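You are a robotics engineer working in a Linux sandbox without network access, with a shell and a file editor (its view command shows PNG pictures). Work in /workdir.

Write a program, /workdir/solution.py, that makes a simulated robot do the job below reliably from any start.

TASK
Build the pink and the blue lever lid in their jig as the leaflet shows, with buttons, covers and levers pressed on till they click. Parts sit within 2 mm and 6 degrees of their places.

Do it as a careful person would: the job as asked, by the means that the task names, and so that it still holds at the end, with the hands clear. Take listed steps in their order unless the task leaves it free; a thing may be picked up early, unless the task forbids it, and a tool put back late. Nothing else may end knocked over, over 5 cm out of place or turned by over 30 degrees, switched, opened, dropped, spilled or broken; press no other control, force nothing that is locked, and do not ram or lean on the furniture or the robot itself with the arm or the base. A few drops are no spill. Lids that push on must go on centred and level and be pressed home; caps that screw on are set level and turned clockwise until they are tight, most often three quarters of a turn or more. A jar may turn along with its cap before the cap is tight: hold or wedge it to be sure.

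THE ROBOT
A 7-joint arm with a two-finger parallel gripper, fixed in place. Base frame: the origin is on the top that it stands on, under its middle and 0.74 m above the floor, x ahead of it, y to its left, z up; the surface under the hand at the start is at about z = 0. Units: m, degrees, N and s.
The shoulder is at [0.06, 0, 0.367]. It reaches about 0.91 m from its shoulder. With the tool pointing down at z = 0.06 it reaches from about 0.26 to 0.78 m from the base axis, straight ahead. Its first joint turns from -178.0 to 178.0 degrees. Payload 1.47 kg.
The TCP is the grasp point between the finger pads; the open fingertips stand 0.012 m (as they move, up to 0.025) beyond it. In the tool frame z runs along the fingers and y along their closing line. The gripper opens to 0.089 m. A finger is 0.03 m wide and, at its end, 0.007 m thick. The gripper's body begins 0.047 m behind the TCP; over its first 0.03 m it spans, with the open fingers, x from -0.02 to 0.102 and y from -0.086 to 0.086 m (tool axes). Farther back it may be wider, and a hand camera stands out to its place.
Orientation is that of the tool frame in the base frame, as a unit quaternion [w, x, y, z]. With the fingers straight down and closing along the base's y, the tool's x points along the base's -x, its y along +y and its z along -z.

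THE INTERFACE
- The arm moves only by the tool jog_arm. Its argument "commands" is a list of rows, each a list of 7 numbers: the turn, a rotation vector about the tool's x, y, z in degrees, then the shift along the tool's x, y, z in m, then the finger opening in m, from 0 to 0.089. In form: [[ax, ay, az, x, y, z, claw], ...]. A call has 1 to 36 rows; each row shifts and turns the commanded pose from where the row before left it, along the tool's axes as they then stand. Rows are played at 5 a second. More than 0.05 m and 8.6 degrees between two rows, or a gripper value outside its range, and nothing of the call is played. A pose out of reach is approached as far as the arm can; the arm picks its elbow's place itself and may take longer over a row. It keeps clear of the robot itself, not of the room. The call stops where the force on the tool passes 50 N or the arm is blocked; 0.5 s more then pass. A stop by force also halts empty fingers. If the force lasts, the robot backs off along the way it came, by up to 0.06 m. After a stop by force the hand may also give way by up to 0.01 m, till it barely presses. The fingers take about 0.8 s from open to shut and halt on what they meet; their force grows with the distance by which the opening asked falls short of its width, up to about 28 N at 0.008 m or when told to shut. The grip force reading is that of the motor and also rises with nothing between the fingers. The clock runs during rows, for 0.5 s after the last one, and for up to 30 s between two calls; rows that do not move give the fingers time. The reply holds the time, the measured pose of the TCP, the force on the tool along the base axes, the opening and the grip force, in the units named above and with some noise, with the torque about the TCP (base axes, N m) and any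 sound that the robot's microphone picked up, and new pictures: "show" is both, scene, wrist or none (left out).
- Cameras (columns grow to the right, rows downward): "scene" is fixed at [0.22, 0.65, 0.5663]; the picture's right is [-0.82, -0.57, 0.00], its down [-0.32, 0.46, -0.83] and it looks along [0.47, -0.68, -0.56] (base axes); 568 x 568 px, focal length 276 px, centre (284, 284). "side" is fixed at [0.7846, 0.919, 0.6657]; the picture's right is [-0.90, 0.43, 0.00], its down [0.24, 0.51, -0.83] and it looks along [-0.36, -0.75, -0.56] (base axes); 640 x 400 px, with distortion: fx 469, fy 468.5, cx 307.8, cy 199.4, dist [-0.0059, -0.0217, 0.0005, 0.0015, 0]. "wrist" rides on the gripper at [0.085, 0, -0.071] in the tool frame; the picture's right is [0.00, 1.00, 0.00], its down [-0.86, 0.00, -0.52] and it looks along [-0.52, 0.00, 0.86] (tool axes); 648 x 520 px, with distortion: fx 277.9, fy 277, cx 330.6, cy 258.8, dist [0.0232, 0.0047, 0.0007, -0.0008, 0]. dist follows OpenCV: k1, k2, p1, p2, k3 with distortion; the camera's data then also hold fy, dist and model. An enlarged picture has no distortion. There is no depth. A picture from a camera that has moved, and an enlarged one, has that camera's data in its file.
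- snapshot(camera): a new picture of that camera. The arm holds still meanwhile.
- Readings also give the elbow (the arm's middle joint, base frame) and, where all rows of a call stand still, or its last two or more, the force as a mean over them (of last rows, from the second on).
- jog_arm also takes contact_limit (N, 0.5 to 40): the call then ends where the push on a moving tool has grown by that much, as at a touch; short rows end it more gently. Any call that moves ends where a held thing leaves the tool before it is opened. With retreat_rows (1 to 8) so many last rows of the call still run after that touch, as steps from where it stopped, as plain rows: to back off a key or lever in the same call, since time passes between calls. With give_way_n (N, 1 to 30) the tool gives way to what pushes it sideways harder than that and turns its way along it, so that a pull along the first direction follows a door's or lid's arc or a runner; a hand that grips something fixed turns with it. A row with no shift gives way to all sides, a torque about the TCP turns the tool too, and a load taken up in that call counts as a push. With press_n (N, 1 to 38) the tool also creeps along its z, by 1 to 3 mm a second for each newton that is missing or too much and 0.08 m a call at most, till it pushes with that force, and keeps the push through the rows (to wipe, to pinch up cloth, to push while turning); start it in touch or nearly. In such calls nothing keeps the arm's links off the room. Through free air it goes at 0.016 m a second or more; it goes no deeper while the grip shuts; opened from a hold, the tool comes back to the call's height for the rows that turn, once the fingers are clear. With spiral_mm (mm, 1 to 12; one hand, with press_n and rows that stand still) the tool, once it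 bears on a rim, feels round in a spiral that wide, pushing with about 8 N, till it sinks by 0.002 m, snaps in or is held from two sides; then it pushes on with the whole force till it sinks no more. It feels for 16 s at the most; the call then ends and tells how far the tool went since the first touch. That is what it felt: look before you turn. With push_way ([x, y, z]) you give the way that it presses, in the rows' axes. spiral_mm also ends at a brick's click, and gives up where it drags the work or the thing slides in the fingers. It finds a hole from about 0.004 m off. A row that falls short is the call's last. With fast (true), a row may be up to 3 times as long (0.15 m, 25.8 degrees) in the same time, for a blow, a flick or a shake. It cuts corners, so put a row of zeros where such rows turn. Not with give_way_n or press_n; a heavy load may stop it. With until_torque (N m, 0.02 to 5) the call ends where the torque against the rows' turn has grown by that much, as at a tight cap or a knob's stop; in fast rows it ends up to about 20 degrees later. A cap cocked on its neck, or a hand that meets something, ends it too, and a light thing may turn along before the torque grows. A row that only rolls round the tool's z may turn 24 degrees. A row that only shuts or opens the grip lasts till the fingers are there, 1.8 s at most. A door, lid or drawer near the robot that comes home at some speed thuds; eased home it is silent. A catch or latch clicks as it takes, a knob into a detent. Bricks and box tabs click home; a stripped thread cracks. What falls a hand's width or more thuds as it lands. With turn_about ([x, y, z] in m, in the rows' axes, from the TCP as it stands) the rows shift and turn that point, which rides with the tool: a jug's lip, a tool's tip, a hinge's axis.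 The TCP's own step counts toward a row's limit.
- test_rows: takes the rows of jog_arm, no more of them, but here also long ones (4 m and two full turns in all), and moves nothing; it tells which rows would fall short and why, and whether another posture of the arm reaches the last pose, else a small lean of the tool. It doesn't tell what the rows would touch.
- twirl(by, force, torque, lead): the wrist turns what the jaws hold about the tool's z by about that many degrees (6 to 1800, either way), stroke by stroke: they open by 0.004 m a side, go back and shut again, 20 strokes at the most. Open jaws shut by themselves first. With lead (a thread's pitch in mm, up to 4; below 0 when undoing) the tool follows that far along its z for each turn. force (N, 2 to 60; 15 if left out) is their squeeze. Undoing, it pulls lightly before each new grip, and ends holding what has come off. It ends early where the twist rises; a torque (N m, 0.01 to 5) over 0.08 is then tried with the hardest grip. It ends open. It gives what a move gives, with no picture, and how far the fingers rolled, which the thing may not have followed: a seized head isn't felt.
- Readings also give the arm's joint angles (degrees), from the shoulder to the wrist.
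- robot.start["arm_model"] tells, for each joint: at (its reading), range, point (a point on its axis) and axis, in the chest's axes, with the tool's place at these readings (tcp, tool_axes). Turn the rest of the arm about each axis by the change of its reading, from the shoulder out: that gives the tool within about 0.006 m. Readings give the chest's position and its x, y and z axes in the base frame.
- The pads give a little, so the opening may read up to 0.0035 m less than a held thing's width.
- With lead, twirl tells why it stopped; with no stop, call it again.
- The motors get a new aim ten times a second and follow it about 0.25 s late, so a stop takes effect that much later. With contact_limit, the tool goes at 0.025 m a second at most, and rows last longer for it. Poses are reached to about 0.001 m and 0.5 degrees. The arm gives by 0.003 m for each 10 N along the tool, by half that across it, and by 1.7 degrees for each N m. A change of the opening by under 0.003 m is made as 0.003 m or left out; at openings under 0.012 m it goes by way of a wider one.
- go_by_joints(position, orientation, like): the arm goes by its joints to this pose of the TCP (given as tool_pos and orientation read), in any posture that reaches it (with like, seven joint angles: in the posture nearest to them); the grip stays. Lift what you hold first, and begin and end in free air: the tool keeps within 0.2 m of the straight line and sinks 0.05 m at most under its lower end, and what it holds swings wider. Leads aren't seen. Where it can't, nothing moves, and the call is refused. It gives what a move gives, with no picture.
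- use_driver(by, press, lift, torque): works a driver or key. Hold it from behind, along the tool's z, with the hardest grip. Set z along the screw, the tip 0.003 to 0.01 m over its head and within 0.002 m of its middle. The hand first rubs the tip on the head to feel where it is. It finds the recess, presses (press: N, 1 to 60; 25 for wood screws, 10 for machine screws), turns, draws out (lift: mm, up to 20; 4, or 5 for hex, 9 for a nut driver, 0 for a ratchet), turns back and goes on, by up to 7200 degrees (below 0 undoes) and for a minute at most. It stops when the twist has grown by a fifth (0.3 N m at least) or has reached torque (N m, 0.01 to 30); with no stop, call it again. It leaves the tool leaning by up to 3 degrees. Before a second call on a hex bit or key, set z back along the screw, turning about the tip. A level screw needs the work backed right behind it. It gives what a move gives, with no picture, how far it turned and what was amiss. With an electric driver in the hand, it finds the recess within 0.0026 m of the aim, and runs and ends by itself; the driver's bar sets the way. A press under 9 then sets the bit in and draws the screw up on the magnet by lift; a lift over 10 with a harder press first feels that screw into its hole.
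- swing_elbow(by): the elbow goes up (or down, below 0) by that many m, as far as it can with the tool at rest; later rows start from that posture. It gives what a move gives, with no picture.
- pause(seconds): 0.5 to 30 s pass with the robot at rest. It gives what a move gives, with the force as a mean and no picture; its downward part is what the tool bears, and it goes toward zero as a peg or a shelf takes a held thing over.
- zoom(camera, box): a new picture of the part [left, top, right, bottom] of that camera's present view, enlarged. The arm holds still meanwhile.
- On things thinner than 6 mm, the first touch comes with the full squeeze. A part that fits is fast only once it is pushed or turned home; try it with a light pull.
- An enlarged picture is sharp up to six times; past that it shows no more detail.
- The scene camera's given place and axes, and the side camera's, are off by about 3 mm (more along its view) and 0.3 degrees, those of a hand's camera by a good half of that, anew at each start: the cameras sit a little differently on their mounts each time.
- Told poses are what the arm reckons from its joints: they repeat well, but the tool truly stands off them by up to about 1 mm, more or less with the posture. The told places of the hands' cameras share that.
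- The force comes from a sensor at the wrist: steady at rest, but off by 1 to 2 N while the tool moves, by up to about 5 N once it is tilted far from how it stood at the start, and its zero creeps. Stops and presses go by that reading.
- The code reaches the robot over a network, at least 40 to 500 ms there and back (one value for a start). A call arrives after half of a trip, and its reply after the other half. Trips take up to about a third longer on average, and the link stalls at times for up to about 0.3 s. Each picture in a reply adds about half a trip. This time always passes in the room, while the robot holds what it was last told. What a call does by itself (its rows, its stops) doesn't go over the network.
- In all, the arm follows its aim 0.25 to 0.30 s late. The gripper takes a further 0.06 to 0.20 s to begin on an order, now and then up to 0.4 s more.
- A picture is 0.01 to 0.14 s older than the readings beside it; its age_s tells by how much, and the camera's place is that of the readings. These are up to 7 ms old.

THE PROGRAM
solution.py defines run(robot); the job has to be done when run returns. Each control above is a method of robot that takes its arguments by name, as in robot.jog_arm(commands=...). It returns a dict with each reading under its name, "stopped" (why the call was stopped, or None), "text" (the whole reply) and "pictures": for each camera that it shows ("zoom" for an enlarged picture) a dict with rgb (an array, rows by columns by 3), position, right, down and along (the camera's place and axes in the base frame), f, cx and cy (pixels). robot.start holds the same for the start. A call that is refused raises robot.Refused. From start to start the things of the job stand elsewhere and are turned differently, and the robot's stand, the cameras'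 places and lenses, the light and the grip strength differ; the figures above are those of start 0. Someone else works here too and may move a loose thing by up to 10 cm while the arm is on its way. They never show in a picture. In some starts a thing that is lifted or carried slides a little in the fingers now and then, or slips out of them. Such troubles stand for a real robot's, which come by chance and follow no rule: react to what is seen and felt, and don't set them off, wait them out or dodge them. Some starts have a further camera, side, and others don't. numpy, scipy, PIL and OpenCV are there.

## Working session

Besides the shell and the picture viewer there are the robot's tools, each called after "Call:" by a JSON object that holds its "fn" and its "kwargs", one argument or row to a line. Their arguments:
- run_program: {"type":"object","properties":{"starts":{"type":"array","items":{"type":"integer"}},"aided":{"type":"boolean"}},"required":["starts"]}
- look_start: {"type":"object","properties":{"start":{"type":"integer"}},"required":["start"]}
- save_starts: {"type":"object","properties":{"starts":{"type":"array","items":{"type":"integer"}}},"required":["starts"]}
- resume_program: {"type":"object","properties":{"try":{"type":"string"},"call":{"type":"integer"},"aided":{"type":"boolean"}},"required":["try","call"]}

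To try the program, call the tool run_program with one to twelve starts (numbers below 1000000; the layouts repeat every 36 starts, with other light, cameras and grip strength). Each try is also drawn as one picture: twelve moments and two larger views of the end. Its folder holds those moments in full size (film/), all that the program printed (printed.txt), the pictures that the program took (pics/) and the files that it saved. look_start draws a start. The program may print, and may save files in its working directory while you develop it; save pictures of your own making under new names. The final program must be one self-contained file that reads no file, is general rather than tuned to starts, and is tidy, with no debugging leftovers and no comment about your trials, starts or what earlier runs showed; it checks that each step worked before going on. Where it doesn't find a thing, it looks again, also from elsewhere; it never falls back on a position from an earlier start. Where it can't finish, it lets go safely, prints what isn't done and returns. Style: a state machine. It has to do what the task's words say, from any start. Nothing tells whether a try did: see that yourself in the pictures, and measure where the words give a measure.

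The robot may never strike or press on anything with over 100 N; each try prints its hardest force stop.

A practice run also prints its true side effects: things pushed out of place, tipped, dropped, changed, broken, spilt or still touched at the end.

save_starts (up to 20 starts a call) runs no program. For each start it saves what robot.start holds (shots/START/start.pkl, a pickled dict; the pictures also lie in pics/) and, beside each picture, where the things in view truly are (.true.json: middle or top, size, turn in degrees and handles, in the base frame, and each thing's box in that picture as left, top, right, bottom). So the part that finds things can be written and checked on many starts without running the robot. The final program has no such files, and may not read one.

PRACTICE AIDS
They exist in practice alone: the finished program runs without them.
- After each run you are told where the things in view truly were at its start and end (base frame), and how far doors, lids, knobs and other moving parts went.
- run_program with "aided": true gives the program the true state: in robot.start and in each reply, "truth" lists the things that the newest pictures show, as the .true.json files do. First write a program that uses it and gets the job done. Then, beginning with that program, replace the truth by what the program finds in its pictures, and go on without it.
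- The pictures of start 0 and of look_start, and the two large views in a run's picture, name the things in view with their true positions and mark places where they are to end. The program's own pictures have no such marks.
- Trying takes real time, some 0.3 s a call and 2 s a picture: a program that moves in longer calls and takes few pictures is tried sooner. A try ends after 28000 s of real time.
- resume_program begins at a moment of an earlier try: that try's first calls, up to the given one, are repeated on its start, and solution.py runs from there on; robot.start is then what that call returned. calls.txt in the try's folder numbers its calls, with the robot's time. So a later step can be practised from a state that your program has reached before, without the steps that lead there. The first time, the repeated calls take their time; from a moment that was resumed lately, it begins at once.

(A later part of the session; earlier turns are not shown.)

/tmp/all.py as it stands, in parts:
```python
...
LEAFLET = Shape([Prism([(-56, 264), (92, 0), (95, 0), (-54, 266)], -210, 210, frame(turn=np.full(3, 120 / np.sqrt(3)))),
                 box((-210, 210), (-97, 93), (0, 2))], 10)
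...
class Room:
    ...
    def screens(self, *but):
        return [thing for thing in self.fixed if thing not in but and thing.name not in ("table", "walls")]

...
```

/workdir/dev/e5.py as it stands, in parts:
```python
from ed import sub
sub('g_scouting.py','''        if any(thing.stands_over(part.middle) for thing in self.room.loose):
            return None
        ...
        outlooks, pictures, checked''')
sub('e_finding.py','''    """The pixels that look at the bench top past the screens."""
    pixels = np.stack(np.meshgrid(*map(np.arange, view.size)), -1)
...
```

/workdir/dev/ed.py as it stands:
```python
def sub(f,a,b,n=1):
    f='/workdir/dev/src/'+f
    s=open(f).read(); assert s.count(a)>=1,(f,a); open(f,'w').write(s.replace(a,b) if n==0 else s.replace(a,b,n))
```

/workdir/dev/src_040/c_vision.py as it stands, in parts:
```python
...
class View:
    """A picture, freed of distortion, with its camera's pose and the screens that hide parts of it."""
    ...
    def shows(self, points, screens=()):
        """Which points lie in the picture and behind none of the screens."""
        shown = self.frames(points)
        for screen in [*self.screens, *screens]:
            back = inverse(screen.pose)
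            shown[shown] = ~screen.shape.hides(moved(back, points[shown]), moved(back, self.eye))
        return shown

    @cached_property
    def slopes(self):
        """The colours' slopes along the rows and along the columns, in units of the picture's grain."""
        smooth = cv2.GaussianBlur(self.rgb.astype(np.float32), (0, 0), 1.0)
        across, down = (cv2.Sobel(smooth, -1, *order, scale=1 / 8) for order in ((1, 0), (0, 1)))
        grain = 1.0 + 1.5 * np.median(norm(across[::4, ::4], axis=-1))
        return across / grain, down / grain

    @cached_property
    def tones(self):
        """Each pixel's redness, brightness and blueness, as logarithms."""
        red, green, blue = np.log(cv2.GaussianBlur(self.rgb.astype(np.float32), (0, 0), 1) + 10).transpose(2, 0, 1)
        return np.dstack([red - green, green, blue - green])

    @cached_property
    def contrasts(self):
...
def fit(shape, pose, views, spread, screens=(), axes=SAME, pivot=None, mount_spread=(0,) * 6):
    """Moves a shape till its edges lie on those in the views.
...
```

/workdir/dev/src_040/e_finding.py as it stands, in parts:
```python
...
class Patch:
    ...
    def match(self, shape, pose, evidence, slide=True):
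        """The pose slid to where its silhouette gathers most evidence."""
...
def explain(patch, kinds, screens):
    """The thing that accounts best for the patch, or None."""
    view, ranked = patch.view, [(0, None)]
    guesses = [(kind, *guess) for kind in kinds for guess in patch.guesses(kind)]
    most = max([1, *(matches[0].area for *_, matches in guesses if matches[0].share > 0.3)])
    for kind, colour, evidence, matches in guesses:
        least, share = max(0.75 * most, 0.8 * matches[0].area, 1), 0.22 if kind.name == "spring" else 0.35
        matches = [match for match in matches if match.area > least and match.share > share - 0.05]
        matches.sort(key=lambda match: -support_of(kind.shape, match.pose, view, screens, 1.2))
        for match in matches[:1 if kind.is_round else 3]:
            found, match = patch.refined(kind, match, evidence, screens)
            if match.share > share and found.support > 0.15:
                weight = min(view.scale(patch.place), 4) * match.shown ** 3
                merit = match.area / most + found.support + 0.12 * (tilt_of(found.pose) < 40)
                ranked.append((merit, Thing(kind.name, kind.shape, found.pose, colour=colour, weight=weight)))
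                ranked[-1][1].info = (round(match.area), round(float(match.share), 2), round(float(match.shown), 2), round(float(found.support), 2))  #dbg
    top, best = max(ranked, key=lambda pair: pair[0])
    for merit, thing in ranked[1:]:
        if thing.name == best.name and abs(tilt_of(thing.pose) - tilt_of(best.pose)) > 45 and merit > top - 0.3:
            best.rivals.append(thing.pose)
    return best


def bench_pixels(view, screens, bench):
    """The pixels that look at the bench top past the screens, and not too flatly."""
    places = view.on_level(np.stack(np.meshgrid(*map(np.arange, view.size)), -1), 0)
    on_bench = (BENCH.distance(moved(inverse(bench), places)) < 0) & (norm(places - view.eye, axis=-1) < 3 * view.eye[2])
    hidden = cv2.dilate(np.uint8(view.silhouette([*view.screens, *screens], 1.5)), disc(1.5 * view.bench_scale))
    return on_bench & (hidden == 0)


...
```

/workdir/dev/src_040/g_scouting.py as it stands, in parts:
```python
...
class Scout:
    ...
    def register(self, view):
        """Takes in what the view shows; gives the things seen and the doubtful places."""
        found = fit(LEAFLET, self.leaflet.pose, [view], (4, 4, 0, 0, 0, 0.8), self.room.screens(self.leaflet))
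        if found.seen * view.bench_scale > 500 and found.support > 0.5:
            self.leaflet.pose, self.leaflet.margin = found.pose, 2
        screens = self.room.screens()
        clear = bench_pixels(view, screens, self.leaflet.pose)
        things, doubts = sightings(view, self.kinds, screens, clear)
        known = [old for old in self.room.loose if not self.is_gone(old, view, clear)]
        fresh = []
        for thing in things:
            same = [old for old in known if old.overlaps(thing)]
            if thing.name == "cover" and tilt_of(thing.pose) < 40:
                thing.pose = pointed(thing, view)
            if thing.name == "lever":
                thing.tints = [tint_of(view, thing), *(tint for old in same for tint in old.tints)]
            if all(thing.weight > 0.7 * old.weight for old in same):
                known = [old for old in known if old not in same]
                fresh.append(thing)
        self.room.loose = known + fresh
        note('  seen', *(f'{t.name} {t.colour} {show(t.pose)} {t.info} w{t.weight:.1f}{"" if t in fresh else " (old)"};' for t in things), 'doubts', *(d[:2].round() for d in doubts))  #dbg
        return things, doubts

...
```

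```bash
cd /workdir/dev; cat src/i_job.py; cat dbg.py
```

```text
# --------------------------------------------------------------------- job

# The heights are those of the part's origin over the bench: where it sits in the end, where it is looked at in the
# hand, where it is still free, the most that counts as in, and the lowest that the hand takes it. The part is lined up
# with its base, and tried with one shift after another. A part that clicks is pressed at a point of its top.
Stage = namedtuple("Stage", "part base seat hover free inside lowest force shifts pressed_at")
ROUND_ABOUT = [0 * X, 0 * X, *1.2 * compass(np.arange(0, 720, 144))]
SIDE_TO_SIDE = [(x, y, 0) for y in (0, 0, 0.6, -0.6, 1.1, -1.1) for x in (-1.1, -0.4)]
STAGES = (Stage("valve", "jig", 12, 42, 30, 15.5, 9, 6, ROUND_ABOUT, None),
          Stage("seal", "valve", 16.3, 72, 62, 22, 14, 10, ROUND_ABOUT, None),
          Stage("stopper", "jig", 20, 72, 62, 23, 17, 6, ROUND_ABOUT, None),
          Stage("spring", "stopper", 33.3, 72, 64, 45, 39, 4, ROUND_ABOUT[:2], None),
          Stage("button", "stopper", 50, 72, 62, 54, 47, 5, ROUND_ABOUT, (0, 0, 11)),
          Stage("cover", "stopper", 38.5, 72, 52, 42, 36, 6, ROUND_ABOUT, (0, 0, 26.8)),
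          Stage("lever", "cover", 61.2, 84, 74, 63.8, 59, 2, SIDE_TO_SIDE, (27, 0, 3.6)))
HOOK = np.array([31, 0, -3])
NESTS = {"pink": 55, "blue": -55}
LEVER_SHIFT = -20.1


class Job:
    """The state machine. Each state does its share and gives the next state, or raises a Trouble."""
    PATIENCE = 7

    def __init__(self, robot):
        self.robot = robot
        self.arm, self.room = Arm(robot), Room()
        self.pilot, self.eye = Pilot(self.arm, self.room), Eye(robot, self.arm)
        self.planner = Planner(self.pilot)
        self.steps = list(product(STAGES, NESTS))
        self.built = {colour: {} for colour in NESTS}
        self.scout = self.jig = self.part = self.hold = self.last_place = None
        self.is_needed = self.direct = False
        self.troubles = self.attempts = self.set_downs = self.presses = self.clicks_before = 0
        self.shunned = []

    def run(self, state):
        while state:
            note('STATE', state.__name__, *((self.stage.part, self.colour) if self.steps else ()), '%.0f s' % (_tm.time() - _T0), 'call', self.robot.n)  #dbg
            snap(self, state)  #dbg
            try:
                state = state()
            except (Trouble, self.robot.Refused) as trouble:
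                print(f"{self.step_name}: {trouble}")
                note('TROUBLE', trouble)  #dbg
                self.troubles += 1
                state = self.recover if self.troubles < self.PATIENCE else self.give_up

    # What the present step is about

    @property
    def stage(self):
        return self.steps[0][0]

    @property
    def colour(self):
        return self.steps[0][1]

    @property
    def step_name(self):
        return f"{self.stage.part} of the {self.colour} lid" if self.steps else "last look"

    @property
    def base(self):
        return self.built[self.colour].get(self.stage.base, self.jig)

    def seat(self):
        """Where the part belongs. The nest's x is the way of the cover's pointer, away from the labels."""
        nest = self.jig.pose @ frame(X * NESTS[self.colour], Z * -90)
        place = place_of(nest if self.base is self.jig else self.base.pose) * (1, 1, 0) + Z * self.stage.seat
        if self.stage.part == "lever":
            return frame(place, Z * heading_of(self.base.pose[:3, 0])) @ frame(X * LEVER_SHIFT)
        return frame(place, Z * heading_of(nest[:3, 0]))

    def lookalikes(self):
        """The loose things of the kind and colour that the present step needs."""
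        return [part for part in self.room.named(self.stage.part) if part.colour == self.colour or part.colour not in NESTS]

    def candidates(self):
        """The well seen parts that would do for the present step. The pink lid has the darker lever."""
        parts = [part for part in self.lookalikes() if part.weight > SURE]
        if self.stage.part == "lever":
            wanted = 2 if self.colour == "pink" else 1
            parts = sorted(parts, key=lambda lever: -lever.weight)[:wanted]
            return [min(parts, key=lambda lever: np.mean(lever.tints))] if len(parts) == wanted else []
        return sorted(parts, key=lambda part: norm(part.middle - self.jig.middle))

    def goal(self):
        """The part's pose at the end of the hand's way; from there it drops to its seat."""
        return raised(self.seat(), max(0, self.stage.lowest - self.stage.seat))

    def is_holding(self):
        return self.pilot.load is not None and self.arm.gap > 1

    def holds_well(self):
        return self.is_holding() and -2 < self.hold.grip.width - self.arm.gap < self.hold.grip.give

    def check_grip(self):
        if not self.holds_well():
            raise Trouble("it slipped out of the fingers")

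    # Getting to know the room

    def find_bench(self):
        found = find_leaflet([View(picture) for picture in self.robot.start["pictures"].values()])
        note('leaflet', show(found.pose), found.support)  #dbg
        leaflet = Thing("leaflet", LEAFLET, found.pose, 8)
        self.room.fixed += [leaflet, Thing("walls", WALLS, found.pose, 10)]
        self.scout = Scout(self.pilot, self.eye, leaflet)
        return self.find_jig

    def find_jig(self):
        """Finds the jig, and from looks at it from several sides also how the camera sits on the hand."""
        self.room.loose = []
        if not self.scout.search(lambda: self.room.named("jig"), self.scout.spots.mean(0)):
            raise Trouble("the jig is nowhere to be seen")
        jig = max(self.room.loose, key=lambda thing: thing.weight)
        views, side = [], np.sign(spin_of(self.arm.aim)) or 1
        for spin in (side * 110, 0, side * -110):
            azimuth = heading_of(jig.middle - PIVOT)
            poses = [frame(jig.middle + 170 * Z + out * compass(azimuth)) @ hand_turn(azimuth + spin - 90, 0) @ frame(-20 * X)
                     for out in (0, 25, 50, -25)]
            if any(is_roomy(pose) and self.pilot.try_travel(pose, OPEN) for pose in poses):
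                views.append(self.eye.look(jig.corners + 8 * CUBE[:, None]))
        if len(views) < 2:
            raise Trouble("there is no place to look at the jig from")
        pose = max((jig.pose, jig.pose @ frame(10 * Y, 180 * Z)), key=lambda pose: label_contrast(pose, views))
        mounts = [view.pose for view in views]
        found = fit(JIG, pose, views, (4, 4, 0, 0, 0, 2), mount_spread=(2, 2, 3, 0.25, 0.25, 0.25))
        note('jig', show(found.pose), found.support, label_contrast(found.pose, views), show(inverse(mounts[0]) @ views[0].pose))  #dbg
        if found.support < 0.3 or label_contrast(found.pose, views) < 0.1:
            raise Trouble("that is not the jig")
        self.eye.mount = self.eye.mount @ inverse(mounts[0]) @ views[0].pose
        self.jig = Thing("jig", JIG, found.pose, 0.8)
        self.room.fixed.append(self.jig)
        self.room.loose, self.scout.kinds = [], list(KINDS.values())
        return self.survey

    def survey(self):
        self.scout.search()
        return self.choose

    # Taking a part

    def choose(self):
        """Picks the part for this step, or else what is in its way."""
        if not self.candidates():
            self.part = max((part for part in self.lookalikes() if part.weight <= SURE), key=lambda part: part.weight, default=None)
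            if self.part:
                return self.inspect
            if not self.scout.search(self.candidates, self.last_place):
                self.troubles += 1
                raise Trouble("it is nowhere to be seen")
        parts = self.candidates()
        if any(self.plan(part) for part in parts):
            return self.approach
        self.part = next((part for part in parts if not part.examined), None)
        if self.part:
            return self.inspect
        if any(self.plan(self.planner.blocker(part)) for part in parts):
            return self.approach
        self.last_place, self.shunned = parts[0].middle, []
        self.room.loose.remove(parts[0])
        raise Trouble("the hand cannot get at it")

    def plan(self, part):
        """Chooses a hold on the part, and tells whether there is one."""
        if part is None:
            return False
        self.part = part
        self.is_needed = part in self.candidates()
        goal = self.goal() if self.is_needed else None
        self.hold, self.direct = self.planner.plan(part, goal, self.shunned, self.set_downs > 0)
        if self.hold:  #dbg
            note('plan', self.part.name, show(self.part.pose), polar(self.hold.pose), 'open', self.hold.opening, 'cost %.1f' % self.hold.cost, self.direct)  #dbg
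        return self.hold is not None

    def inspect(self):
        """Takes a closer look at a part that was badly seen or seems to be out of the hand's reach."""
        self.last_place = self.part.middle
        self.scout.visit(self.part)
        if self.scout.examine(self.part) is None:
            raise Trouble("it is not where it seemed to be")
        return self.choose

    def approach(self):
        """Hovers over the part and looks at it, till the hand stands right for what it sees."""
        for _ in range(5):
            hover = backed(self.hold.pose, HOVER)
            if not (self.pilot.try_travel(hover, self.hold.opening) and agree(self.arm.pose, hover, 5, 5)):
                raise Trouble("there is no free way to it")
            self.last_place = self.part.middle
            part = self.scout.examine(self.part)
            if part is None:
                raise Trouble("it is no longer where it was")
            if not self.plan(part):
                return self.choose
            if agree(self.arm.aim, backed(self.hold.pose, HOVER), 14, 16):
                return self.grasp
        raise Trouble("it looks different from each side")

    def grasp(self):
        arm, hold, part = self.arm, self.hold, self.part
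        self.pilot.travel(backed(hold.pose, HOVER), hold.opening)
        touched = arm.feel(hold.pose, 5, 6)
        if norm(place_of(arm.pose - hold.pose)) > (1.5 if touched else 3):
            self.shunned.append(hold.pose @ turned(Z, 180))
            arm.go(backed(arm.aim, HOVER))
            raise Trouble("the fingers met something on their way down")
        arm.grip(0)
        held = inverse(arm.pose) @ hold.pose @ hold.held
        self.pilot.load = replace(part, pose=frame(Y * (hold.held - held)[1, 3]) @ held, examined=False)
        note('grasped', arm.gap, show(inverse(hold.pose) @ arm.pose))  #dbg
        if not self.holds_well():
            self.pilot.load = None
            arm.grip(hold.opening)
            arm.go(backed(arm.aim, HOVER))
            raise Trouble("the fingers did not close on it")
        self.room.loose.remove(part)
        self.attempts = 0
        if not arm.go(backed(hold.pose, HOVER)):
            raise Trouble(f"a move ended early ({arm.stopped})")
        self.check_grip()
        return self.carry if self.direct else self.set_down

    def set_down(self):
        """Stands the held part on a free spot of the bench, from where it can be taken in a better way."""
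        arm, load, width = self.arm, self.pilot.load, self.hold.grip.width
        pose = self.planner.resting(load, width, self.scout.spots, self.goal() if self.is_needed else None)
        self.pilot.travel(backed(pose, 40))
        arm.feel(backed(pose, -2), 3, 6)
        if not self.is_holding():
            raise Trouble("it slipped out of the fingers")
        arm.grip(max(width, arm.gap) + 12)
        load.pose, self.pilot.load = arm.pose @ load.pose, None
        self.last_place = load.middle
        self.room.loose.append(load)
        arm.go(backed(arm.aim, HOVER))
        if arm.aim[2, 0] < -0.3:  # the camera is too low for a good look
            self.scout.visit(load)
        self.scout.examine(load)
        self.set_downs += 1
        if self.set_downs > 6:
            raise Trouble("it cannot be taken in a way that leads to its seat")
        return self.choose

    # Building it in

    def carry(self):
        """Brings the part over its seat; the lever to one side of it, where it does not hide the cover."""
        load = self.pilot.load
        seat = self.planner.placing(load.name, load.pose, self.goal())
        if seat is None:
            return self.set_down
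        hover = raised(seat @ inverse(load.pose), self.stage.hover - seat[2, 3])
        inward = -np.sign(NESTS[self.colour]) * self.jig.pose[:3, 0]
        poses = [frame(inward * aside) @ hover for aside in ((44, -44, 0) if load.name == "lever" else (0,))]
        if not any(is_roomy(pose) and self.pilot.try_travel(pose) for pose in poses):
            self.pilot.travel(hover)
        return self.line_up

    def line_up(self):
        """Measures the held part and its base in one picture."""
        arm, load, base = self.arm, self.pilot.load, self.base
        held = replace(load, pose=arm.pose @ load.pose)
        nest = place_of(self.seat()) * (1, 1, 0) + 33 * compass(np.arange(0, 360, 30))
        around = (held.corners + 4 * CUBE[:, None]).reshape(-1, 3)
        under = base.corners if base.name == "cover" else np.vstack([nest + 20 * Z, nest + Z * self.stage.seat])
        view = self.eye.look(np.vstack([around, under]))
        self.check_grip()
        found = fit_held(held, view, arm.pose, self.hold.grip.centre)
        note('held', (moved(inverse(arm.pose) @ found.pose, self.hold.grip.centre) - moved(load.pose, self.hold.grip.centre)).round(1), turn_of(inverse(arm.pose) @ found.pose @ inverse(load.pose)), '%.2f' % found.support)  #dbg
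        if found.support < 0.17:
            raise Trouble("it has shifted in the fingers")
        held.pose, load.pose = found.pose, inverse(arm.pose) @ found.pose
        if load.name == "cover" and pointed(held, view) is not held.pose:
            load.pose = load.pose @ turned(Z, 180)
            raise Trouble("it is held back to front")
        turn = 2.5 * (base.name == "cover")
        seen = fit(base.shape, base.pose, [view], (0.8, 0.8, 0, 0, 0, turn), [held, *self.room.screens(base)])
        note('base', base.name, (place_of(seen.pose) - place_of(base.pose)).round(1), turn_of(inverse(base.pose) @ seen.pose), '%.2f' % seen.support)  #dbg
        if seen.support > 0.25:
            base.pose = seen.pose
        return self.insert

    def insert(self):
        """Lowers the part by feel. Where it stalls on a rim, it is lined up anew and tried a little to the side."""
        arm, stage, load = self.arm, self.stage, self.pilot.load
        seat = self.seat() @ frame(stage.shifts[self.attempts])
        if KINDS[load.name].is_round:
            held = arm.pose @ load.pose
            seat = frame(place_of(seat), swing(held[:3, 2], Z)) @ frame(turn=turn_of(held))
        lead, tip = (HOOK, frame(HOOK, 8 * Y) @ frame(-HOOK)) if load.name == "lever" else (0 * Z, SAME)
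        start = raised(seat @ tip @ inverse(load.pose), stage.free - stage.seat)
        self.clicks_before = arm.clicks
        if not arm.go(start):
            raise Trouble(f"a move ended early ({arm.stopped})")
        arm.centre(start, 0.4, moved(load.pose, lead))
        if load.name == "lever":
            self.hook_in(load.pose @ inverse(tip) @ inverse(load.pose))
        else:
            self.push_in()
        note('insert', self.attempts, 'height %.1f' % self.height(), 'off', show(inverse(self.seat()) @ arm.pose @ load.pose))  #dbg
        self.check_grip()
        if self.height() < stage.inside:
            return self.release
        arm.go(raised(arm.aim, stage.hover - self.height()))
        self.attempts += 1
        if self.attempts == len(stage.shifts):
            raise Trouble("it does not go in")
        return self.carry

    def height(self, point=(0, 0, 0)):
        """How high this point of the held part is."""
        return moved(self.arm.pose @ self.pilot.load.pose, point)[2]

    def lower(self, height, point=(0, 0, 0)):
        self.arm.feel(raised(self.arm.aim, height - self.height(point)), self.stage.force)

    def push_in(self):
        stage = self.stage
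        self.lower(stage.lowest)
        if self.height() > stage.inside and stage.part != "spring":
            note('rub at %.1f' % self.height())  #dbg
            self.arm.rub(2, 1.2)
            self.lower(stage.lowest)

    def hook_in(self, levelling):
        """Dips the tipped lever's hook into the slot. Laid level from there, the lever turns the slot into line."""
        hooked = self.stage.seat + HOOK[2] + 1
        self.lower(hooked, HOOK)
        note('hook at %.1f' % (self.height(HOOK) - hooked), (moved(inverse(self.seat()) @ self.arm.pose @ self.pilot.load.pose, HOOK) - HOOK).round(1))  #dbg
        if self.height(HOOK) < hooked + 3.5:
            self.arm.feel(self.arm.aim @ levelling, 6, 2)
            self.lower(self.stage.lowest)

    def release(self):
        """Lets go, and sees whether the part sits in its place."""
        arm, load, stage = self.arm, self.pilot.load, self.stage
        arm.grip(self.hold.grip.width + 7)
        self.pilot.load = None
        arm.go(raised(arm.aim, 50))
        seat = self.seat()
        self.part = Thing(load.name, load.shape, seat, 0.8, load.colour)
        self.last_place = self.part.middle
        view = self.eye.look(self.part.corners + 12 * CUBE[:, None])
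        flat = not KINDS[load.name].is_round
        tip = 4 if load.name == "lever" else 0.5
        found = fit(load.shape, seat, [view], (1, 1, 0.5, 0.5, tip, 2 * flat), self.room.screens(), axes=seat)
        note('seated', show(inverse(seat) @ found.pose), '%.2f %d' % found[1:])  #dbg
        if found.support < 0.15:
            raise Trouble("it is not in its place")
        self.part.pose = frame(place_of(found.pose) * (1, 1, 0) + Z * stage.seat, Z * heading_of(found.pose[:3, 0]))
        self.built[self.colour][load.name] = self.part
        self.room.fixed.append(self.part)
        return self.press if stage.pressed_at and arm.clicks == self.clicks_before else self.next_step

    def press(self):
        """Presses with the shut fingers, harder and harder, till the part clicks; each time a little elsewhere."""
        arm, part = self.arm, self.part
        touch = self.planner.pressing(part, self.stage.pressed_at + 1.5 * ROUND_ABOUT[1 + self.presses])
        self.pilot.travel(raised(touch, 20), 0)
        arm.centre(touch, 0.8)
        idle = arm.force
        arm.feel(raised(arm.aim, -26), 3)
        most = min(35 + 4 * self.presses, 45)
        self.presses += 1
        for _ in range(18):
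            push = arm.force - idle
            step = frame((0.12 * push[0], 0.12 * push[1], -1.3))  # giving way to the side keeps the push straight
            if arm.clicks > self.clicks_before or push[2] > most or not arm.play([step @ arm.aim]):
                break
        note('pressed', arm.clicks - self.clicks_before, 'force %.1f' % (arm.force[2] - idle[2]), show(inverse(touch) @ arm.pose)[:3])  #dbg
        arm.go(raised(touch, 35))
        if arm.clicks == self.clicks_before:
            raise Trouble("it did not click")
        return self.next_step

    def next_step(self):
        self.steps.pop(0)
        self.troubles = self.set_downs = self.presses = 0
        self.shunned = []
        return self.choose if self.steps else self.finish

    # Ending, and getting out of trouble

    def finish(self):
        self.pilot.travel(raised(self.arm.aim, 100), OPEN)
        self.eye.look(self.jig.corners + 40 * Z)  #dbg
        print("Both lids are built.")

    def recover(self):
        """Finds out how things stand and goes on from there."""
        arm = self.arm
        arm.rest()
        if self.jig is None:
            return self.find_jig if self.scout else self.find_bench
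        if not self.steps:
            return self.finish
        if self.stage.part in self.built[self.colour]:
            return self.press
        if self.is_holding():
            return self.set_down
        if self.pilot.load:
            self.pilot.load, self.last_place = None, place_of(arm.pose)
        elif self.hold:
            self.shunned.append(self.hold.pose)
        return self.choose

    def give_up(self):
        """Puts down what the hand holds, draws the hand clear and tells what is left."""
        try:
            if self.is_holding():
                self.set_down()
            self.pilot.travel(raised(self.arm.aim, 60))
        except (Trouble, self.robot.Refused) as trouble:
            print(f"Letting go: {trouble}")
        print("Not done:", ", ".join(f"{stage.part} of the {colour} lid" for stage, colour in self.steps))


def run(robot):
    job = Job(robot)
    job.run(job.find_bench)
import pickle as _pk, time as _tm
_N=[0]; _T0=_tm.time(); np.set_printoptions(precision=1,suppress=True,linewidth=220)
def show(T): return np.r_[place_of(T),turn_of(T)].round(1)
def note(*a):
    with open('log.txt','a') as f: print(*a,file=f)
def trace(arm,r):
    note('   t%.1f'%r.get('time',0),polar(arm.pose).round(1),'J',arm.joints.round(0),'F',arm.force.round(1),'g%.1f'%arm.gap,r.get('heard',''),r['stopped'] or '', 'REACH' if 'reach' in r['text'] else '')
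def keep(view,arm):
    _N[0]+=1; note('   view',_N[0])
    cv2.imwrite('v%03d.png'%_N[0],view.rgb[...,::-1])
    _pk.dump(dict(f=view.focal,cx=view.centre[0]+.5,cy=view.centre[1]+.5,pose=view.pose,hand=arm.pose,gap=arm.gap),open('v%03d.pkl'%_N[0],'wb'))
import io as _io, base64 as _b64, zlib as _zl, os as _os
class Counted:
    def __init__(s,robot,n=0): s.robot,s.n,s.start,s.Refused=robot,n,robot.start,robot.Refused
    def __getattr__(s,name):
        def call(**k):
            s.n+=1; return getattr(s.robot,name)(**k)
        return call
class _P(_pk.Pickler):
    def persistent_id(s,o):
        if isinstance(o,Counted): return ('robot',)
        if isinstance(o,(Shape,Kind)) or isinstance(o,type) and o.__name__ in globals() and o.__module__==Job.__module__:
            for k,v in globals().items():
                if v is o: return ('g',k)
            if isinstance(o,Kind): return ('kind',o.name)
        if isinstance(o,Stage): return ('stage',o.part)
        if isinstance(o,Grip): return ('grip',*[(k,i) for k in GRIPS for i,g in enumerate(GRIPS[k]) if g is o][0])
        if isinstance(o,list) and o and isinstance(o[0],Outlook): return ('none',)
        if isinstance(o,np.ndarray) and o.size>1e5: return ('none',)
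def snap(job,state):
    _os.makedirs('st',exist_ok=True)
    b=_io.BytesIO(); _P(b).dump((job,state.__name__,_N[0]))
    open('st/%03d_%s.pkl'%(job.robot.n,state.__name__),'wb').write(_zl.compress(b.getvalue()))
def restore(robot,blob,n):
    robot=Counted(robot,n)
    class U(_pk.Unpickler):
        def persistent_load(s,p):
            return {'robot':lambda:robot,'g':lambda:globals()[p[1]],'kind':lambda:KINDS[p[1]],'none':lambda:None,
                    'stage':lambda:[t for t in STAGES if t.part==p[1]][0],'grip':lambda:GRIPS[p[1]][p[2]]}[p[0]]()
    job,name,_N[0]=U(_io.BytesIO(_zl.decompress(blob))).load()
    job.__dict__.setdefault('presses',0)
    if job.scout: job.scout.outlooks=list(job.scout.find_outlooks())
    return job,name
def run(robot):
    job=Job(Counted(robot)); job.run(job.find_bench)
```

```bash
cd /workdir/dev; cat leaf2.py; cat dv.py; cat smoke.py; cat ed.py; cat stat.py; cat lg.sh; cat x_drop.py; cat reg.py
```

```text
from leaf import *
from copy import copy
def masked(view):
    m=View(dict(rgb=np.dstack([view.covered*60]*3),f=view.focal,cx=view.centre[0]+.5,cy=view.centre[1]+.5),view.pose,view.screens); return m
for n in map(int,sys.argv[1:]):
    run=f'/workdir/runs/040_start{n}'
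    j=restore(Dummy(0),open(sorted(glob.glob(run+'/st/*_survey.pkl'))[0],'rb').read(),0)[0]
    L=open(run+'/log.txt').read().splitlines(); vs=[int(L[i-1].split()[1]) for i,l in enumerate(L) if l.startswith('  seen') and L[i-1].startswith('   view')]
    pose=j.scout.leaflet.pose; out=[]
    for v in vs[:22]:
        view=saved(f'{run}/v{v:03d}.png')
        f=fit(LEAFLET,pose,[masked(view)],(7,5,0,0,0,.8),j.room.screens(j.scout.leaflet),axes=pose)
        if f.seen*view.bench_scale*f.support>100: out.append(f'v{v} {err(n,f.pose)} {f.support:.2f} {f.seen*view.bench_scale*f.support:.0f};')
    print(n,err(n,pose),*out)
import json,glob,sys,pickle,time,os
_src=''.join(open(f).read() for f in sorted(glob.glob('/workdir/dev/src/*.py')))
exec(compile(_src,'/tmp/all.py','exec')); open('/tmp/all.py','w').write(_src)
np.set_printoptions(precision=2,suppress=True,linewidth=200)
def picture(f):
    j=json.load(open(f.replace('.png','.json'))); j['rgb']=cv2.imread(f)[...,::-1].copy()
    return j
def load(f,mount=SAME):
    v=View(picture(f)); v.told=v.pose; v.pose=v.pose@mount; return v
def overlay(view,items,sc=1.0,text=None,col=(0,255,0)):
    im=cv2.resize(view.rgb[...,::-1],None,fx=sc,fy=sc,interpolation=cv2.INTER_AREA if sc<1 else cv2.INTER_CUBIC).copy()
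    items=[t if isinstance(t,Thing) else Thing('',*t) for t in items]
    for k,t in enumerate(items):
        P,n=sight_lines(view,t.shape,t.pose,[it for j,it in enumerate(items) if j!=k])
        for u in view.project(P): cv2.circle(im,tuple(int(a) for a in ((u+.5)*sc-.5)*16),9,col,-1,cv2.LINE_AA,4)
    if text: cv2.putText(im,str(text),(3,14),0,.5,(0,255,255),1,cv2.LINE_AA)
    return im
def sheet(ims,cols=3,out='/tmp/a.png'):
    h=max(i.shape[0] for i in ims); w=max(i.shape[1] for i in ims); cols=min(cols,len(ims))
    S=np.zeros((h*((len(ims)+cols-1)//cols),w*cols,3),np.uint8)
    for k,i in enumerate(ims): S[k//cols*h:k//cols*h+i.shape[0],k%cols*w:k%cols*w+i.shape[1]]=i
    cv2.imwrite(out,S)
def show(T): return np.r_[place_of(T),turn_of(T)].round(2)
CAM=np.eye(4); CAM[:3,:3]=Rotation.from_matrix(np.array([[0,1,0],[-0.8563,0,-0.5165],[-0.5165,0,0.8563]]).T).as_matrix(); CAM[:3,3]=(85,0,-71)
def hand_of(v): return v.told@inverse(CAM)
def trace(*a): pass
def start(i): return pickle.load(open(f'/workdir/shots/{i}/start.pkl','rb'))
class Dummy:
    class Refused(Exception): pass
    def __init__(s,i): s.start=start(i)
def saved(f):
    d=pickle.load(open(f.replace('.png','.pkl'),'rb')); d['rgb']=cv2.imread(f)[...,::-1].copy()
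    v=View(d,d['pose'],[Thing('hand',hand_shape(round(d['gap'])),d['hand'])]); v.hand=d['hand']; v.gap=d['gap']; v.name=f; return v
_d=open('/workdir/dev/dbg.py').read(); _keep=(show,trace)
exec(_d[:_d.index('def run(')]); show,trace=_keep
def note(*a): print(*a)
def state(run,call,name='*'):
    f=sorted(glob.glob(f'/workdir/runs/{run}/st/{call:03d}_{name}.pkl'),key=os.path.getmtime)[0]
    return restore(Dummy(0),open(f,'rb').read(),call)[0]
from dv import *
j=state('026_start24',150,'insert')
j.pilot.load=None
for t in j.room.loose: t.rivals=[]
for name,kind in KINDS.items():
    if name=='rest': continue
    for lie in kind.lies:
        t=time.time()
        part=Thing(name,kind.shape,lying(kind.shape,lie,40,np.array([420,250,0.])))
        j.room.loose=[part]
        stage=[s for s in STAGES if s.part==name][0]
        seat=frame(place_of(j.jig.pose@frame(55*X))+Z*stage.seat,Z*(heading_of(j.jig.pose[:3,0])-90))
        hold,direct=j.planner.plan(part,seat,[],False)
        out=''
        if hold:
            load=replace(part,pose=hold.held); j.room.loose=[]
            pose=j.planner.resting(load,hold.grip.width,j.scout.spots,seat)
            put=replace(load,pose=pose@load.pose)
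            out='lean %.0f askew %.0f grip %d -> lean %.0f tilt %.0f drop %.1f'%(np.degrees(np.arcsin(hold.pose[2,0])),askew(hold.held),[g is hold.grip for g in GRIPS[name]].index(True),np.degrees(np.arcsin(pose[2,0])),tilt_of(put.pose),put.corners[:,2].min())
        print(name,lie,direct,out,'%.1f s'%(time.time()-t))
def sub(f,a,b,n=1):
    f='/workdir/dev/src/'+f
    s=open(f).read(); assert s.count(a)>=1,(f,a); open(f,'w').write(s.replace(a,b) if n==0 else s.replace(a,b,n))
import sys,re,glob,collections
for d in sorted(sum((glob.glob(f'/workdir/runs/{a}*') for a in sys.argv[1:]),[])):
    out=collections.OrderedDict(); cur=None
    for l in open(d+'/log.txt'):
        w=l.split()
        if l.startswith('STATE') and len(w)>4:
            cur=out.setdefault(w[2]+' '+w[3][0],[])
            if w[1] in('set_down','inspect'): cur.append(w[1].upper())
        elif l.startswith('grasped'): cur.append('g%.1f'%float(w[1]))
        elif l.startswith('insert'): cur.append(w[3])
        elif l.startswith('seated'): cur.append('s'+w[-2])
        elif l.startswith('pressed'): cur.append('p%s/%s'%(w[1],w[3]))
        elif l.startswith('TROUBLE'): cur.append('!'+' '.join(w[1:])[:28]+'!')
    print(d.split('/')[-1],' | '.join(k+': '+' '.join(v) for k,v in out.items() if v))
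#!/bin/bash
# lg.sh run from to [width]
grep -v '^   t' /workdir/runs/$1/log.txt | awk -v a="$2" -v b="$3" '$0~a{f=1} $0~b{if(f&&n++>0||f&&$0!~a)exit} f' | sed -e 's/  */ /g' -e 's/\[ /[/g' | awk '/^ view/{v=$2;next} {if(v){printf "v%s ",v;v=""} print}' | cut -c1-${4:-170}
DROPS = {("spring", "pink"): "tip", ("spring", "blue"): "tip", ("button", "pink"): "tip", ("button", "blue"): "tip",
         ("valve", "pink"): "tip", ("valve", "blue"): "move", ("seal", "pink"): "move", ("stopper", "pink"): "move",
         ("cover", "pink"): "move", ("lever", "pink"): "move", ("lever", "blue"): "tip"}
_carry = Job.carry
def carry(self):
    how = DROPS.pop((self.stage.part, self.colour), None)
    if not how:
        return _carry(self)
    arm = self.arm
    if how == "tip":
        goal = arm.aim @ turned(Y, 50 - np.degrees(np.arcsin(arm.aim[2, 0])))
        if not self.pilot.try_travel(goal):
            note('DROP no tip')
    way = unit((self.jig.middle - place_of(arm.aim)) * (1, 1, 0))
    poses = line(arm.aim, frame(40 * way) @ arm.aim, 10 if how == "tip" else 20)
    arm.play(poses[:1]); arm.play(poses[1:], self.hold.grip.width + 15)
    note('DROP', how, place_of(arm.pose)); arm.grip(0)
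    raise Trouble("dropped on purpose")
Job.carry = carry
# re-runs sightings on logged views and lists differences to the log.  usage: reg.py 'glob' [regex on the seen line]
from dv import *
import dv,re
from multiprocessing import Pool
def note(*a): pass
def cases(pat,want):
    for d in sorted(glob.glob('/workdir/runs/'+pat)):
        call=name=None
        for l in open(d+'/log.txt'):
            if l.startswith('STATE'): name,call=l.split()[1],int(l.split()[-1])
            if l.startswith('   view'): n=int(l.split()[1])
            if l.startswith('  seen') and name!='find_jig' and re.search(want,l): yield d,call,name,n,l
_c={}
def room_of(d,call,name):
    f=glob.glob(f'{d}/st/{call:03d}_{name}.pkl')[0]
    class U(pickle.Unpickler):
        def persistent_load(s,p): return {'g':lambda:getattr(dv,p[1]),'kind':lambda:KINDS[p[1]]}.get(p[0],lambda:None)()
        def find_class(s,m,n): return getattr(dv,n) if hasattr(dv,n) and 'numpy' not in m and m!='builtins' else super().find_class(m,n)
    import io,zlib
    return U(io.BytesIO(zlib.decompress(open(f,'rb').read()))).load()[0]
def one(c):
    d,call,name,n,l=c
    job=room_of(d,call,name); v=saved(f'{d}/v{n:03d}.png')
    leaf=job.scout.leaflet; screens=job.room.screens()
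    f=sorted(glob.glob(d+'/st/*'))[-1].split('/')[-1]; last=room_of(d,int(f[:3]),f[4:-4]).scout.leaflet; leaf.pose,leaf.margin=last.pose,last.margin
    things,doubts=sightings(v,list(KINDS.values()),screens,bench_pixels(v,screens,leaf.pose))
    old=[(m.group(1),np.array(m.group(2).split(),float)) for m in re.finditer(r'(\w+) \w+ \[([^]]*)\] \(',l)]
    old=[(k,frame(p[:3],p[3:])) for k,p in old]
    def same(t,o): return t.name==o[0] and norm(t.middle-moved(o[1],t.shape.middle))<3 and abs(tilt_of(t.pose)-tilt_of(o[1]))<30
    lost=[f'{k} {show(p).round().tolist()}' for k,p in old if not any(same(t,(k,p)) for t in things)]
    new=[f'{t.name} {show(t.pose).round().tolist()} {t.info}' for t in things if not any(same(t,o) for o in old)]
    return f'{d[14:]} v{n} lost {lost} new {new}' if lost or new else None
if __name__=='__main__':
    C=list(cases(sys.argv[1],sys.argv[2] if len(sys.argv)>2 else ''))
    with Pool(2) as P: R=P.map(one,C,2)
    print(len(C)); print(*[r for r in R if r],sep='\n')
```

```bash
cd /workdir/dev; cat leaf.py; python3 leaf2.py 47 48 49 50 51 52 53 54 55 56 57 58 2>&1 | cut -c1-900
```

```text
from dv import *
import dv,re
TRUE={47:(558,-119,-135),48:(523,-142,-137),49:(568,53,-133),50:(575,158,-89),51:(593,-155,-135),52:(558,-49,-135),53:(593,-225,-135),54:(682,-119,-134),55:(593,-155,-135),56:(519,-142,-133),57:(522,-225,-135),58:(664,-84,-135)}
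def err(n,pose):
    x,y,a=TRUE[n]; return show(inverse(frame((x,y,0),Z*(a+180)))@pose)[[0,1,5]].round(1)
if __name__=='__main__':
  for n in TRUE:
    run=f'/workdir/runs/040_start{n}'
    out=[]
    for f in (run+'/st/000_find_jig.pkl',sorted(glob.glob(run+'/st/*_survey.pkl'))[0],sorted(glob.glob(run+'/st/*_choose.pkl'))[0],sorted(glob.glob(run+'/st/*_choose.pkl'))[-1]):
        j=restore(Dummy(0),open(f,'rb').read(),0)[0]; out.append((err(n,j.scout.leaflet.pose),j.scout.leaflet.margin))
    print(n,*[f'{e} m{m}' for e,m in out], os.path.exists(run+'/pics/000_side.png'))
47 [ 0.3 -3.5  0.2] v7 [ 0.2  0.1 -0.2] 0.90 375; v10 [ 0.3 -0.3 -0.3] 0.92 162; v12 [-1.8  2.1 -0.3] 0.42 496; v14 [ 0.9  2.5 -0.2] 0.54 481; v19 [ 0.8  3.1 -0.4] 0.83 1139; v21 [ 0.4  1.5 -0.2] 0.92 322;
48 [-0.3 -0.9  0.2] v1 [-0.3 -1.   0.1] 0.93 268; v7 [-0.3  1.5  0.1] 0.56 442; v9 [-0.3 -1.9  0.2] 0.93 119; v10 [-0.3 -2.3  0.1] 0.92 320; v11 [-2.4 -1.3  0.1] 0.43 329; v19 [-1.3 -0.   0.1] 0.34 314; v20 [-0.3  0.4  0.1] 0.91 626; v25 [ 0.  -0.8  0.2] 0.50 291;
49 [-0.4 -4.6  0.1] v1 [0.9 0.3 0. ] 0.92 395; v9 [-3.9  0.1  0. ] 0.91 216; v11 [-4.4 -3.6  0.3] 0.63 161; v13 [-0.9 -5.2  0.1] 0.37 403; v15 [1.8 2.  0.1] 0.61 1003; v16 [ 1.8 -0.3  0.1] 0.58 325; v20 [-0.4  1.6  0.1] 0.92 139; v29 [-0.7 -4.6  0.2] 0.30 569;
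50 [ 1.6 -3.6 -0.1] v1 [ 1.6 -4.1 -0.1] 0.92 192; v5 [ 0.8  1.1 -0.3] 0.90 302; v9 [ 1.7 -0.  -0.3] 0.92 444; v11 [ 0.2 -0.3 -0.3] 0.68 933; v14 [ 0.9  0.  -0.3] 0.45 645; v18 [-1.4 -1.6 -0.4] 0.64 373; v19 [ 1.6 -0.1 -0.2] 0.92 541; v22 [-0.4 -0.5 -0.3] 0.87 277; v25 [ 1.7 -0.1 -0.2] 0.94 479;
51 [1.8 0.4 0.1] v1 [1.8 2.2 0. ] 0.90 188; v5 [ 1.8 -0.   0.1] 0.93 148; v11 [-0.2  2.2 -0.1] 0.53 655; v13 [ 1.8 -0.3  0.3] 0.59 855; v14 [ 1.8 -0.1  0. ] 0.92 349; v17 [-0.8  1.4 -0. ] 0.60 276; v21 [1.8 0.5 0.2] 0.93 255; v24 [1.8 1.  0.2] 0.93 567; v33 [1.8 0.1 0.2] 0.84 355;
52 [-6.5  3.2  0. ] v1 [-6.5 -2.4  0.1] 0.92 221; v5 [ 2.  2. -0.] 0.93 325; v7 [-6.5  1.6 -0. ] 0.93 277; v11 [-0.2  3.8 -0.1] 0.37 174; v13 [0.9 4.9 0. ] 0.82 447; v33 [-6.5  0.4 -0.1] 0.93 198;
53 [-0.9  0.6  0. ] v7 [-0.9 -0.5  0.1] 0.93 325; v8 [0.5 0.5 0.1] 0.49 300; v10 [-1.9  1.7 -0. ] 0.52 482; v13 [-0.8  0.3  0.2] 0.79 691; v14 [1.  2.2 0. ] 0.49 896; v19 [-0.9  1.4  0. ] 0.94 220;
54 [-0.5  0.7  0.3] v1 [-0.5  0.5  0.1] 0.92 280; v5 [-3.  -1.4  0.2] 0.91 246; v14 [0.3 0.2 0.2] 0.62 1033; v16 [-0.2  3.2 -0. ] 0.35 154;
55 [ 1.7 -2.6 -0.1] v10 [ 0.4 -5.6 -0.4] 0.47 118; v11 [-0.   2.6  0.2] 0.84 773; v12 [-0.5  0.5 -0.3] 0.86 197; v17 [2.1 1.5 0.1] 0.50 715; v20 [ 0.9 -2.6  0. ] 0.57 226;
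56 [-0.4  1.1 -0.7] v1 [-0.4  0.8 -0.5] 0.88 126; v9 [-0.4  1.1 -0.2] 0.91 190; v11 [ 0.3  1.6 -0.5] 0.38 226; v15 [ 1.   4.4 -0.2] 0.36 317; v19 [-0.4 -0.8 -0.2] 0.89 310;
57 [-0.2  2.2 -0. ] v1 [-0.2 -0.3  0.1] 0.90 130; v12 [-0.9 -0.8 -0. ] 0.53 243; v14 [-5.  -0.7 -0.2] 0.91 671;
58 [ 1.2  0.4 -0.2] v1 [ 1.2  1.5 -0.2] 0.93 119; v7 [ 1.2 -1.5 -0.2] 0.92 322; v8 [ 1.2 -1.5 -0.1] 0.91 298; v9 [ 1.5  0.7 -0.2] 0.88 266; v10 [ 1.2  0.6 -0.3] 0.93 235; v16 [ 1.8  3.  -0.2] 0.87 493; v17 [ 1.2  2.6 -0.1] 0.93 473; v19 [-1.   0.9 -0.1] 0.72 1276; v21 [-0.3  0.4 -0.2] 0.52 141; v24 [ 2.   0.3 -0.2] 0.40 510;
```

```bash
cd /workdir/dev; cat > /tmp/e.py <<'EOF'
from ed import sub
sub('c_vision.py','''    @cached_property
    def colours(self):''','''    @cached_property
    def stencil(self):
        """A view that shows no other edges than those against the bench top."""
        cx, cy = self.centre + 0.5
        return View({"rgb": np.dstack([60 * self.covered] * 3), "f": self.focal, "cx": cx, "cy": cy}, self.pose, self.screens)

    @cached_property
    def colours(self):''')
sub('g_scouting.py','''        found = fit(LEAFLET, self.leaflet.pose, [view], (4, 4, 0, 0, 0, 0.8), self.room.screens(self.leaflet))
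        if found.seen * view.bench_scale > 500 and found.support > 0.5:
            self.leaflet.pose, self.leaflet.margin = found.pose, 2
''','''        leaflet = self.leaflet
        found = fit(LEAFLET, leaflet.pose, [view.stencil], (7, 5, 0, 0, 0, 0.8), self.room.screens(leaflet), axes=leaflet.pose)
        if found.seen * view.bench_scale > 300 and found.support > 0.55:
            leaflet.pose, leaflet.margin = found.pose, 2.5
''')
sub('g_scouting.py','clear = bench_pixels(view, screens, self.leaflet.pose)','clear = bench_pixels(view, screens, leaflet.pose)')
sub('e_finding.py','if match.share > share and found.support > 0.15:','if match.share > share and found.support > (0.3 if kind.name == "lever" else 0.15):')
EOF
PYTHONPATH=. python3 /tmp/e.py
grep -h '  seen' /workdir/runs/0[34]*/log.txt | grep -o 'lever pale \[[^]]*\] ([^)]*) w[0-9.]*' | sed -e 's/.*(\(.*\)) w/\1 /' -e 's/,//g' | awk '{b=int($4*20)/20; h[b]++} END{for(k in h) print k,h[k]}' | sort -n
```

```text
0.15 2
0.2 1
0.25 3
0.3 2
0.35 1
0.4 2
0.45 8
0.5 24
0.55 55
0.6 53
0.65 64
0.7 69
0.75 79
0.8 30
0.85 16
0.9 1
```

```bash
cd /workdir/runs; ls 040_start52 | grep -v '^v[0-9]'; for d in 040_start*; do echo $d $(grep -E '^(base cover|seated)' $d/log.txt | tail -7 | sed -e 's/  */ /g' -e 's/\[ /[/g' | awk '/^base/{print "B",$8} /^seated/{print "S",$7}'); done; cat 040_start52/printed.txt | head
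```

```text
calls.txt
film
film.png
log.txt
pics
printed.txt
solution.py
st
040_start47 S 0. S 0.3] S -0.3] B 0. S 0.6] B 0. S -0.7]
040_start48 B 0. B 0. B 0. B 0. S -0.4] B 0. S -0.3]
040_start49 B 0. B 0. S 0.4] B 0. B 0. B 0. S -0.6]
040_start50 S -0. S 0.4] S -0.6] B 0. S 0.1] B 0. S -0.1]
040_start51 B 0. B 0. S 0.1] B 0. B 0. B 0. S -0.4]
040_start52 S -0. S -1.8] S -0.4] B 0. S -0.3] B 0. S -0.4]
040_start53 S 0.1] B 0. B 0. B 0. S -0.4] B 0. S -0.7]
040_start54 S 0.2] B 0. B 0. B 0. S 0.7] B 0. S -0.3]
040_start55 S -0. S 0.1] S -0.1] B 0. S 0.2] B 0. S 0.7]
040_start56 S 0. S -0.4] S -0. B 0. S 0.9] B 0. S -0.1]
040_start57 S -0. B 0. B 0. B 0. S -0.1] B 0. S 1.1]
040_start58 S 0.2] S 0.3] B 0. B 0. S -0.2] B 0. S 0.8]
button of the pink lid: the fingers did not close on it
button of the pink lid: it is no longer where it was
lever of the blue lid: the hand cannot get at it
Both lids are built.
```

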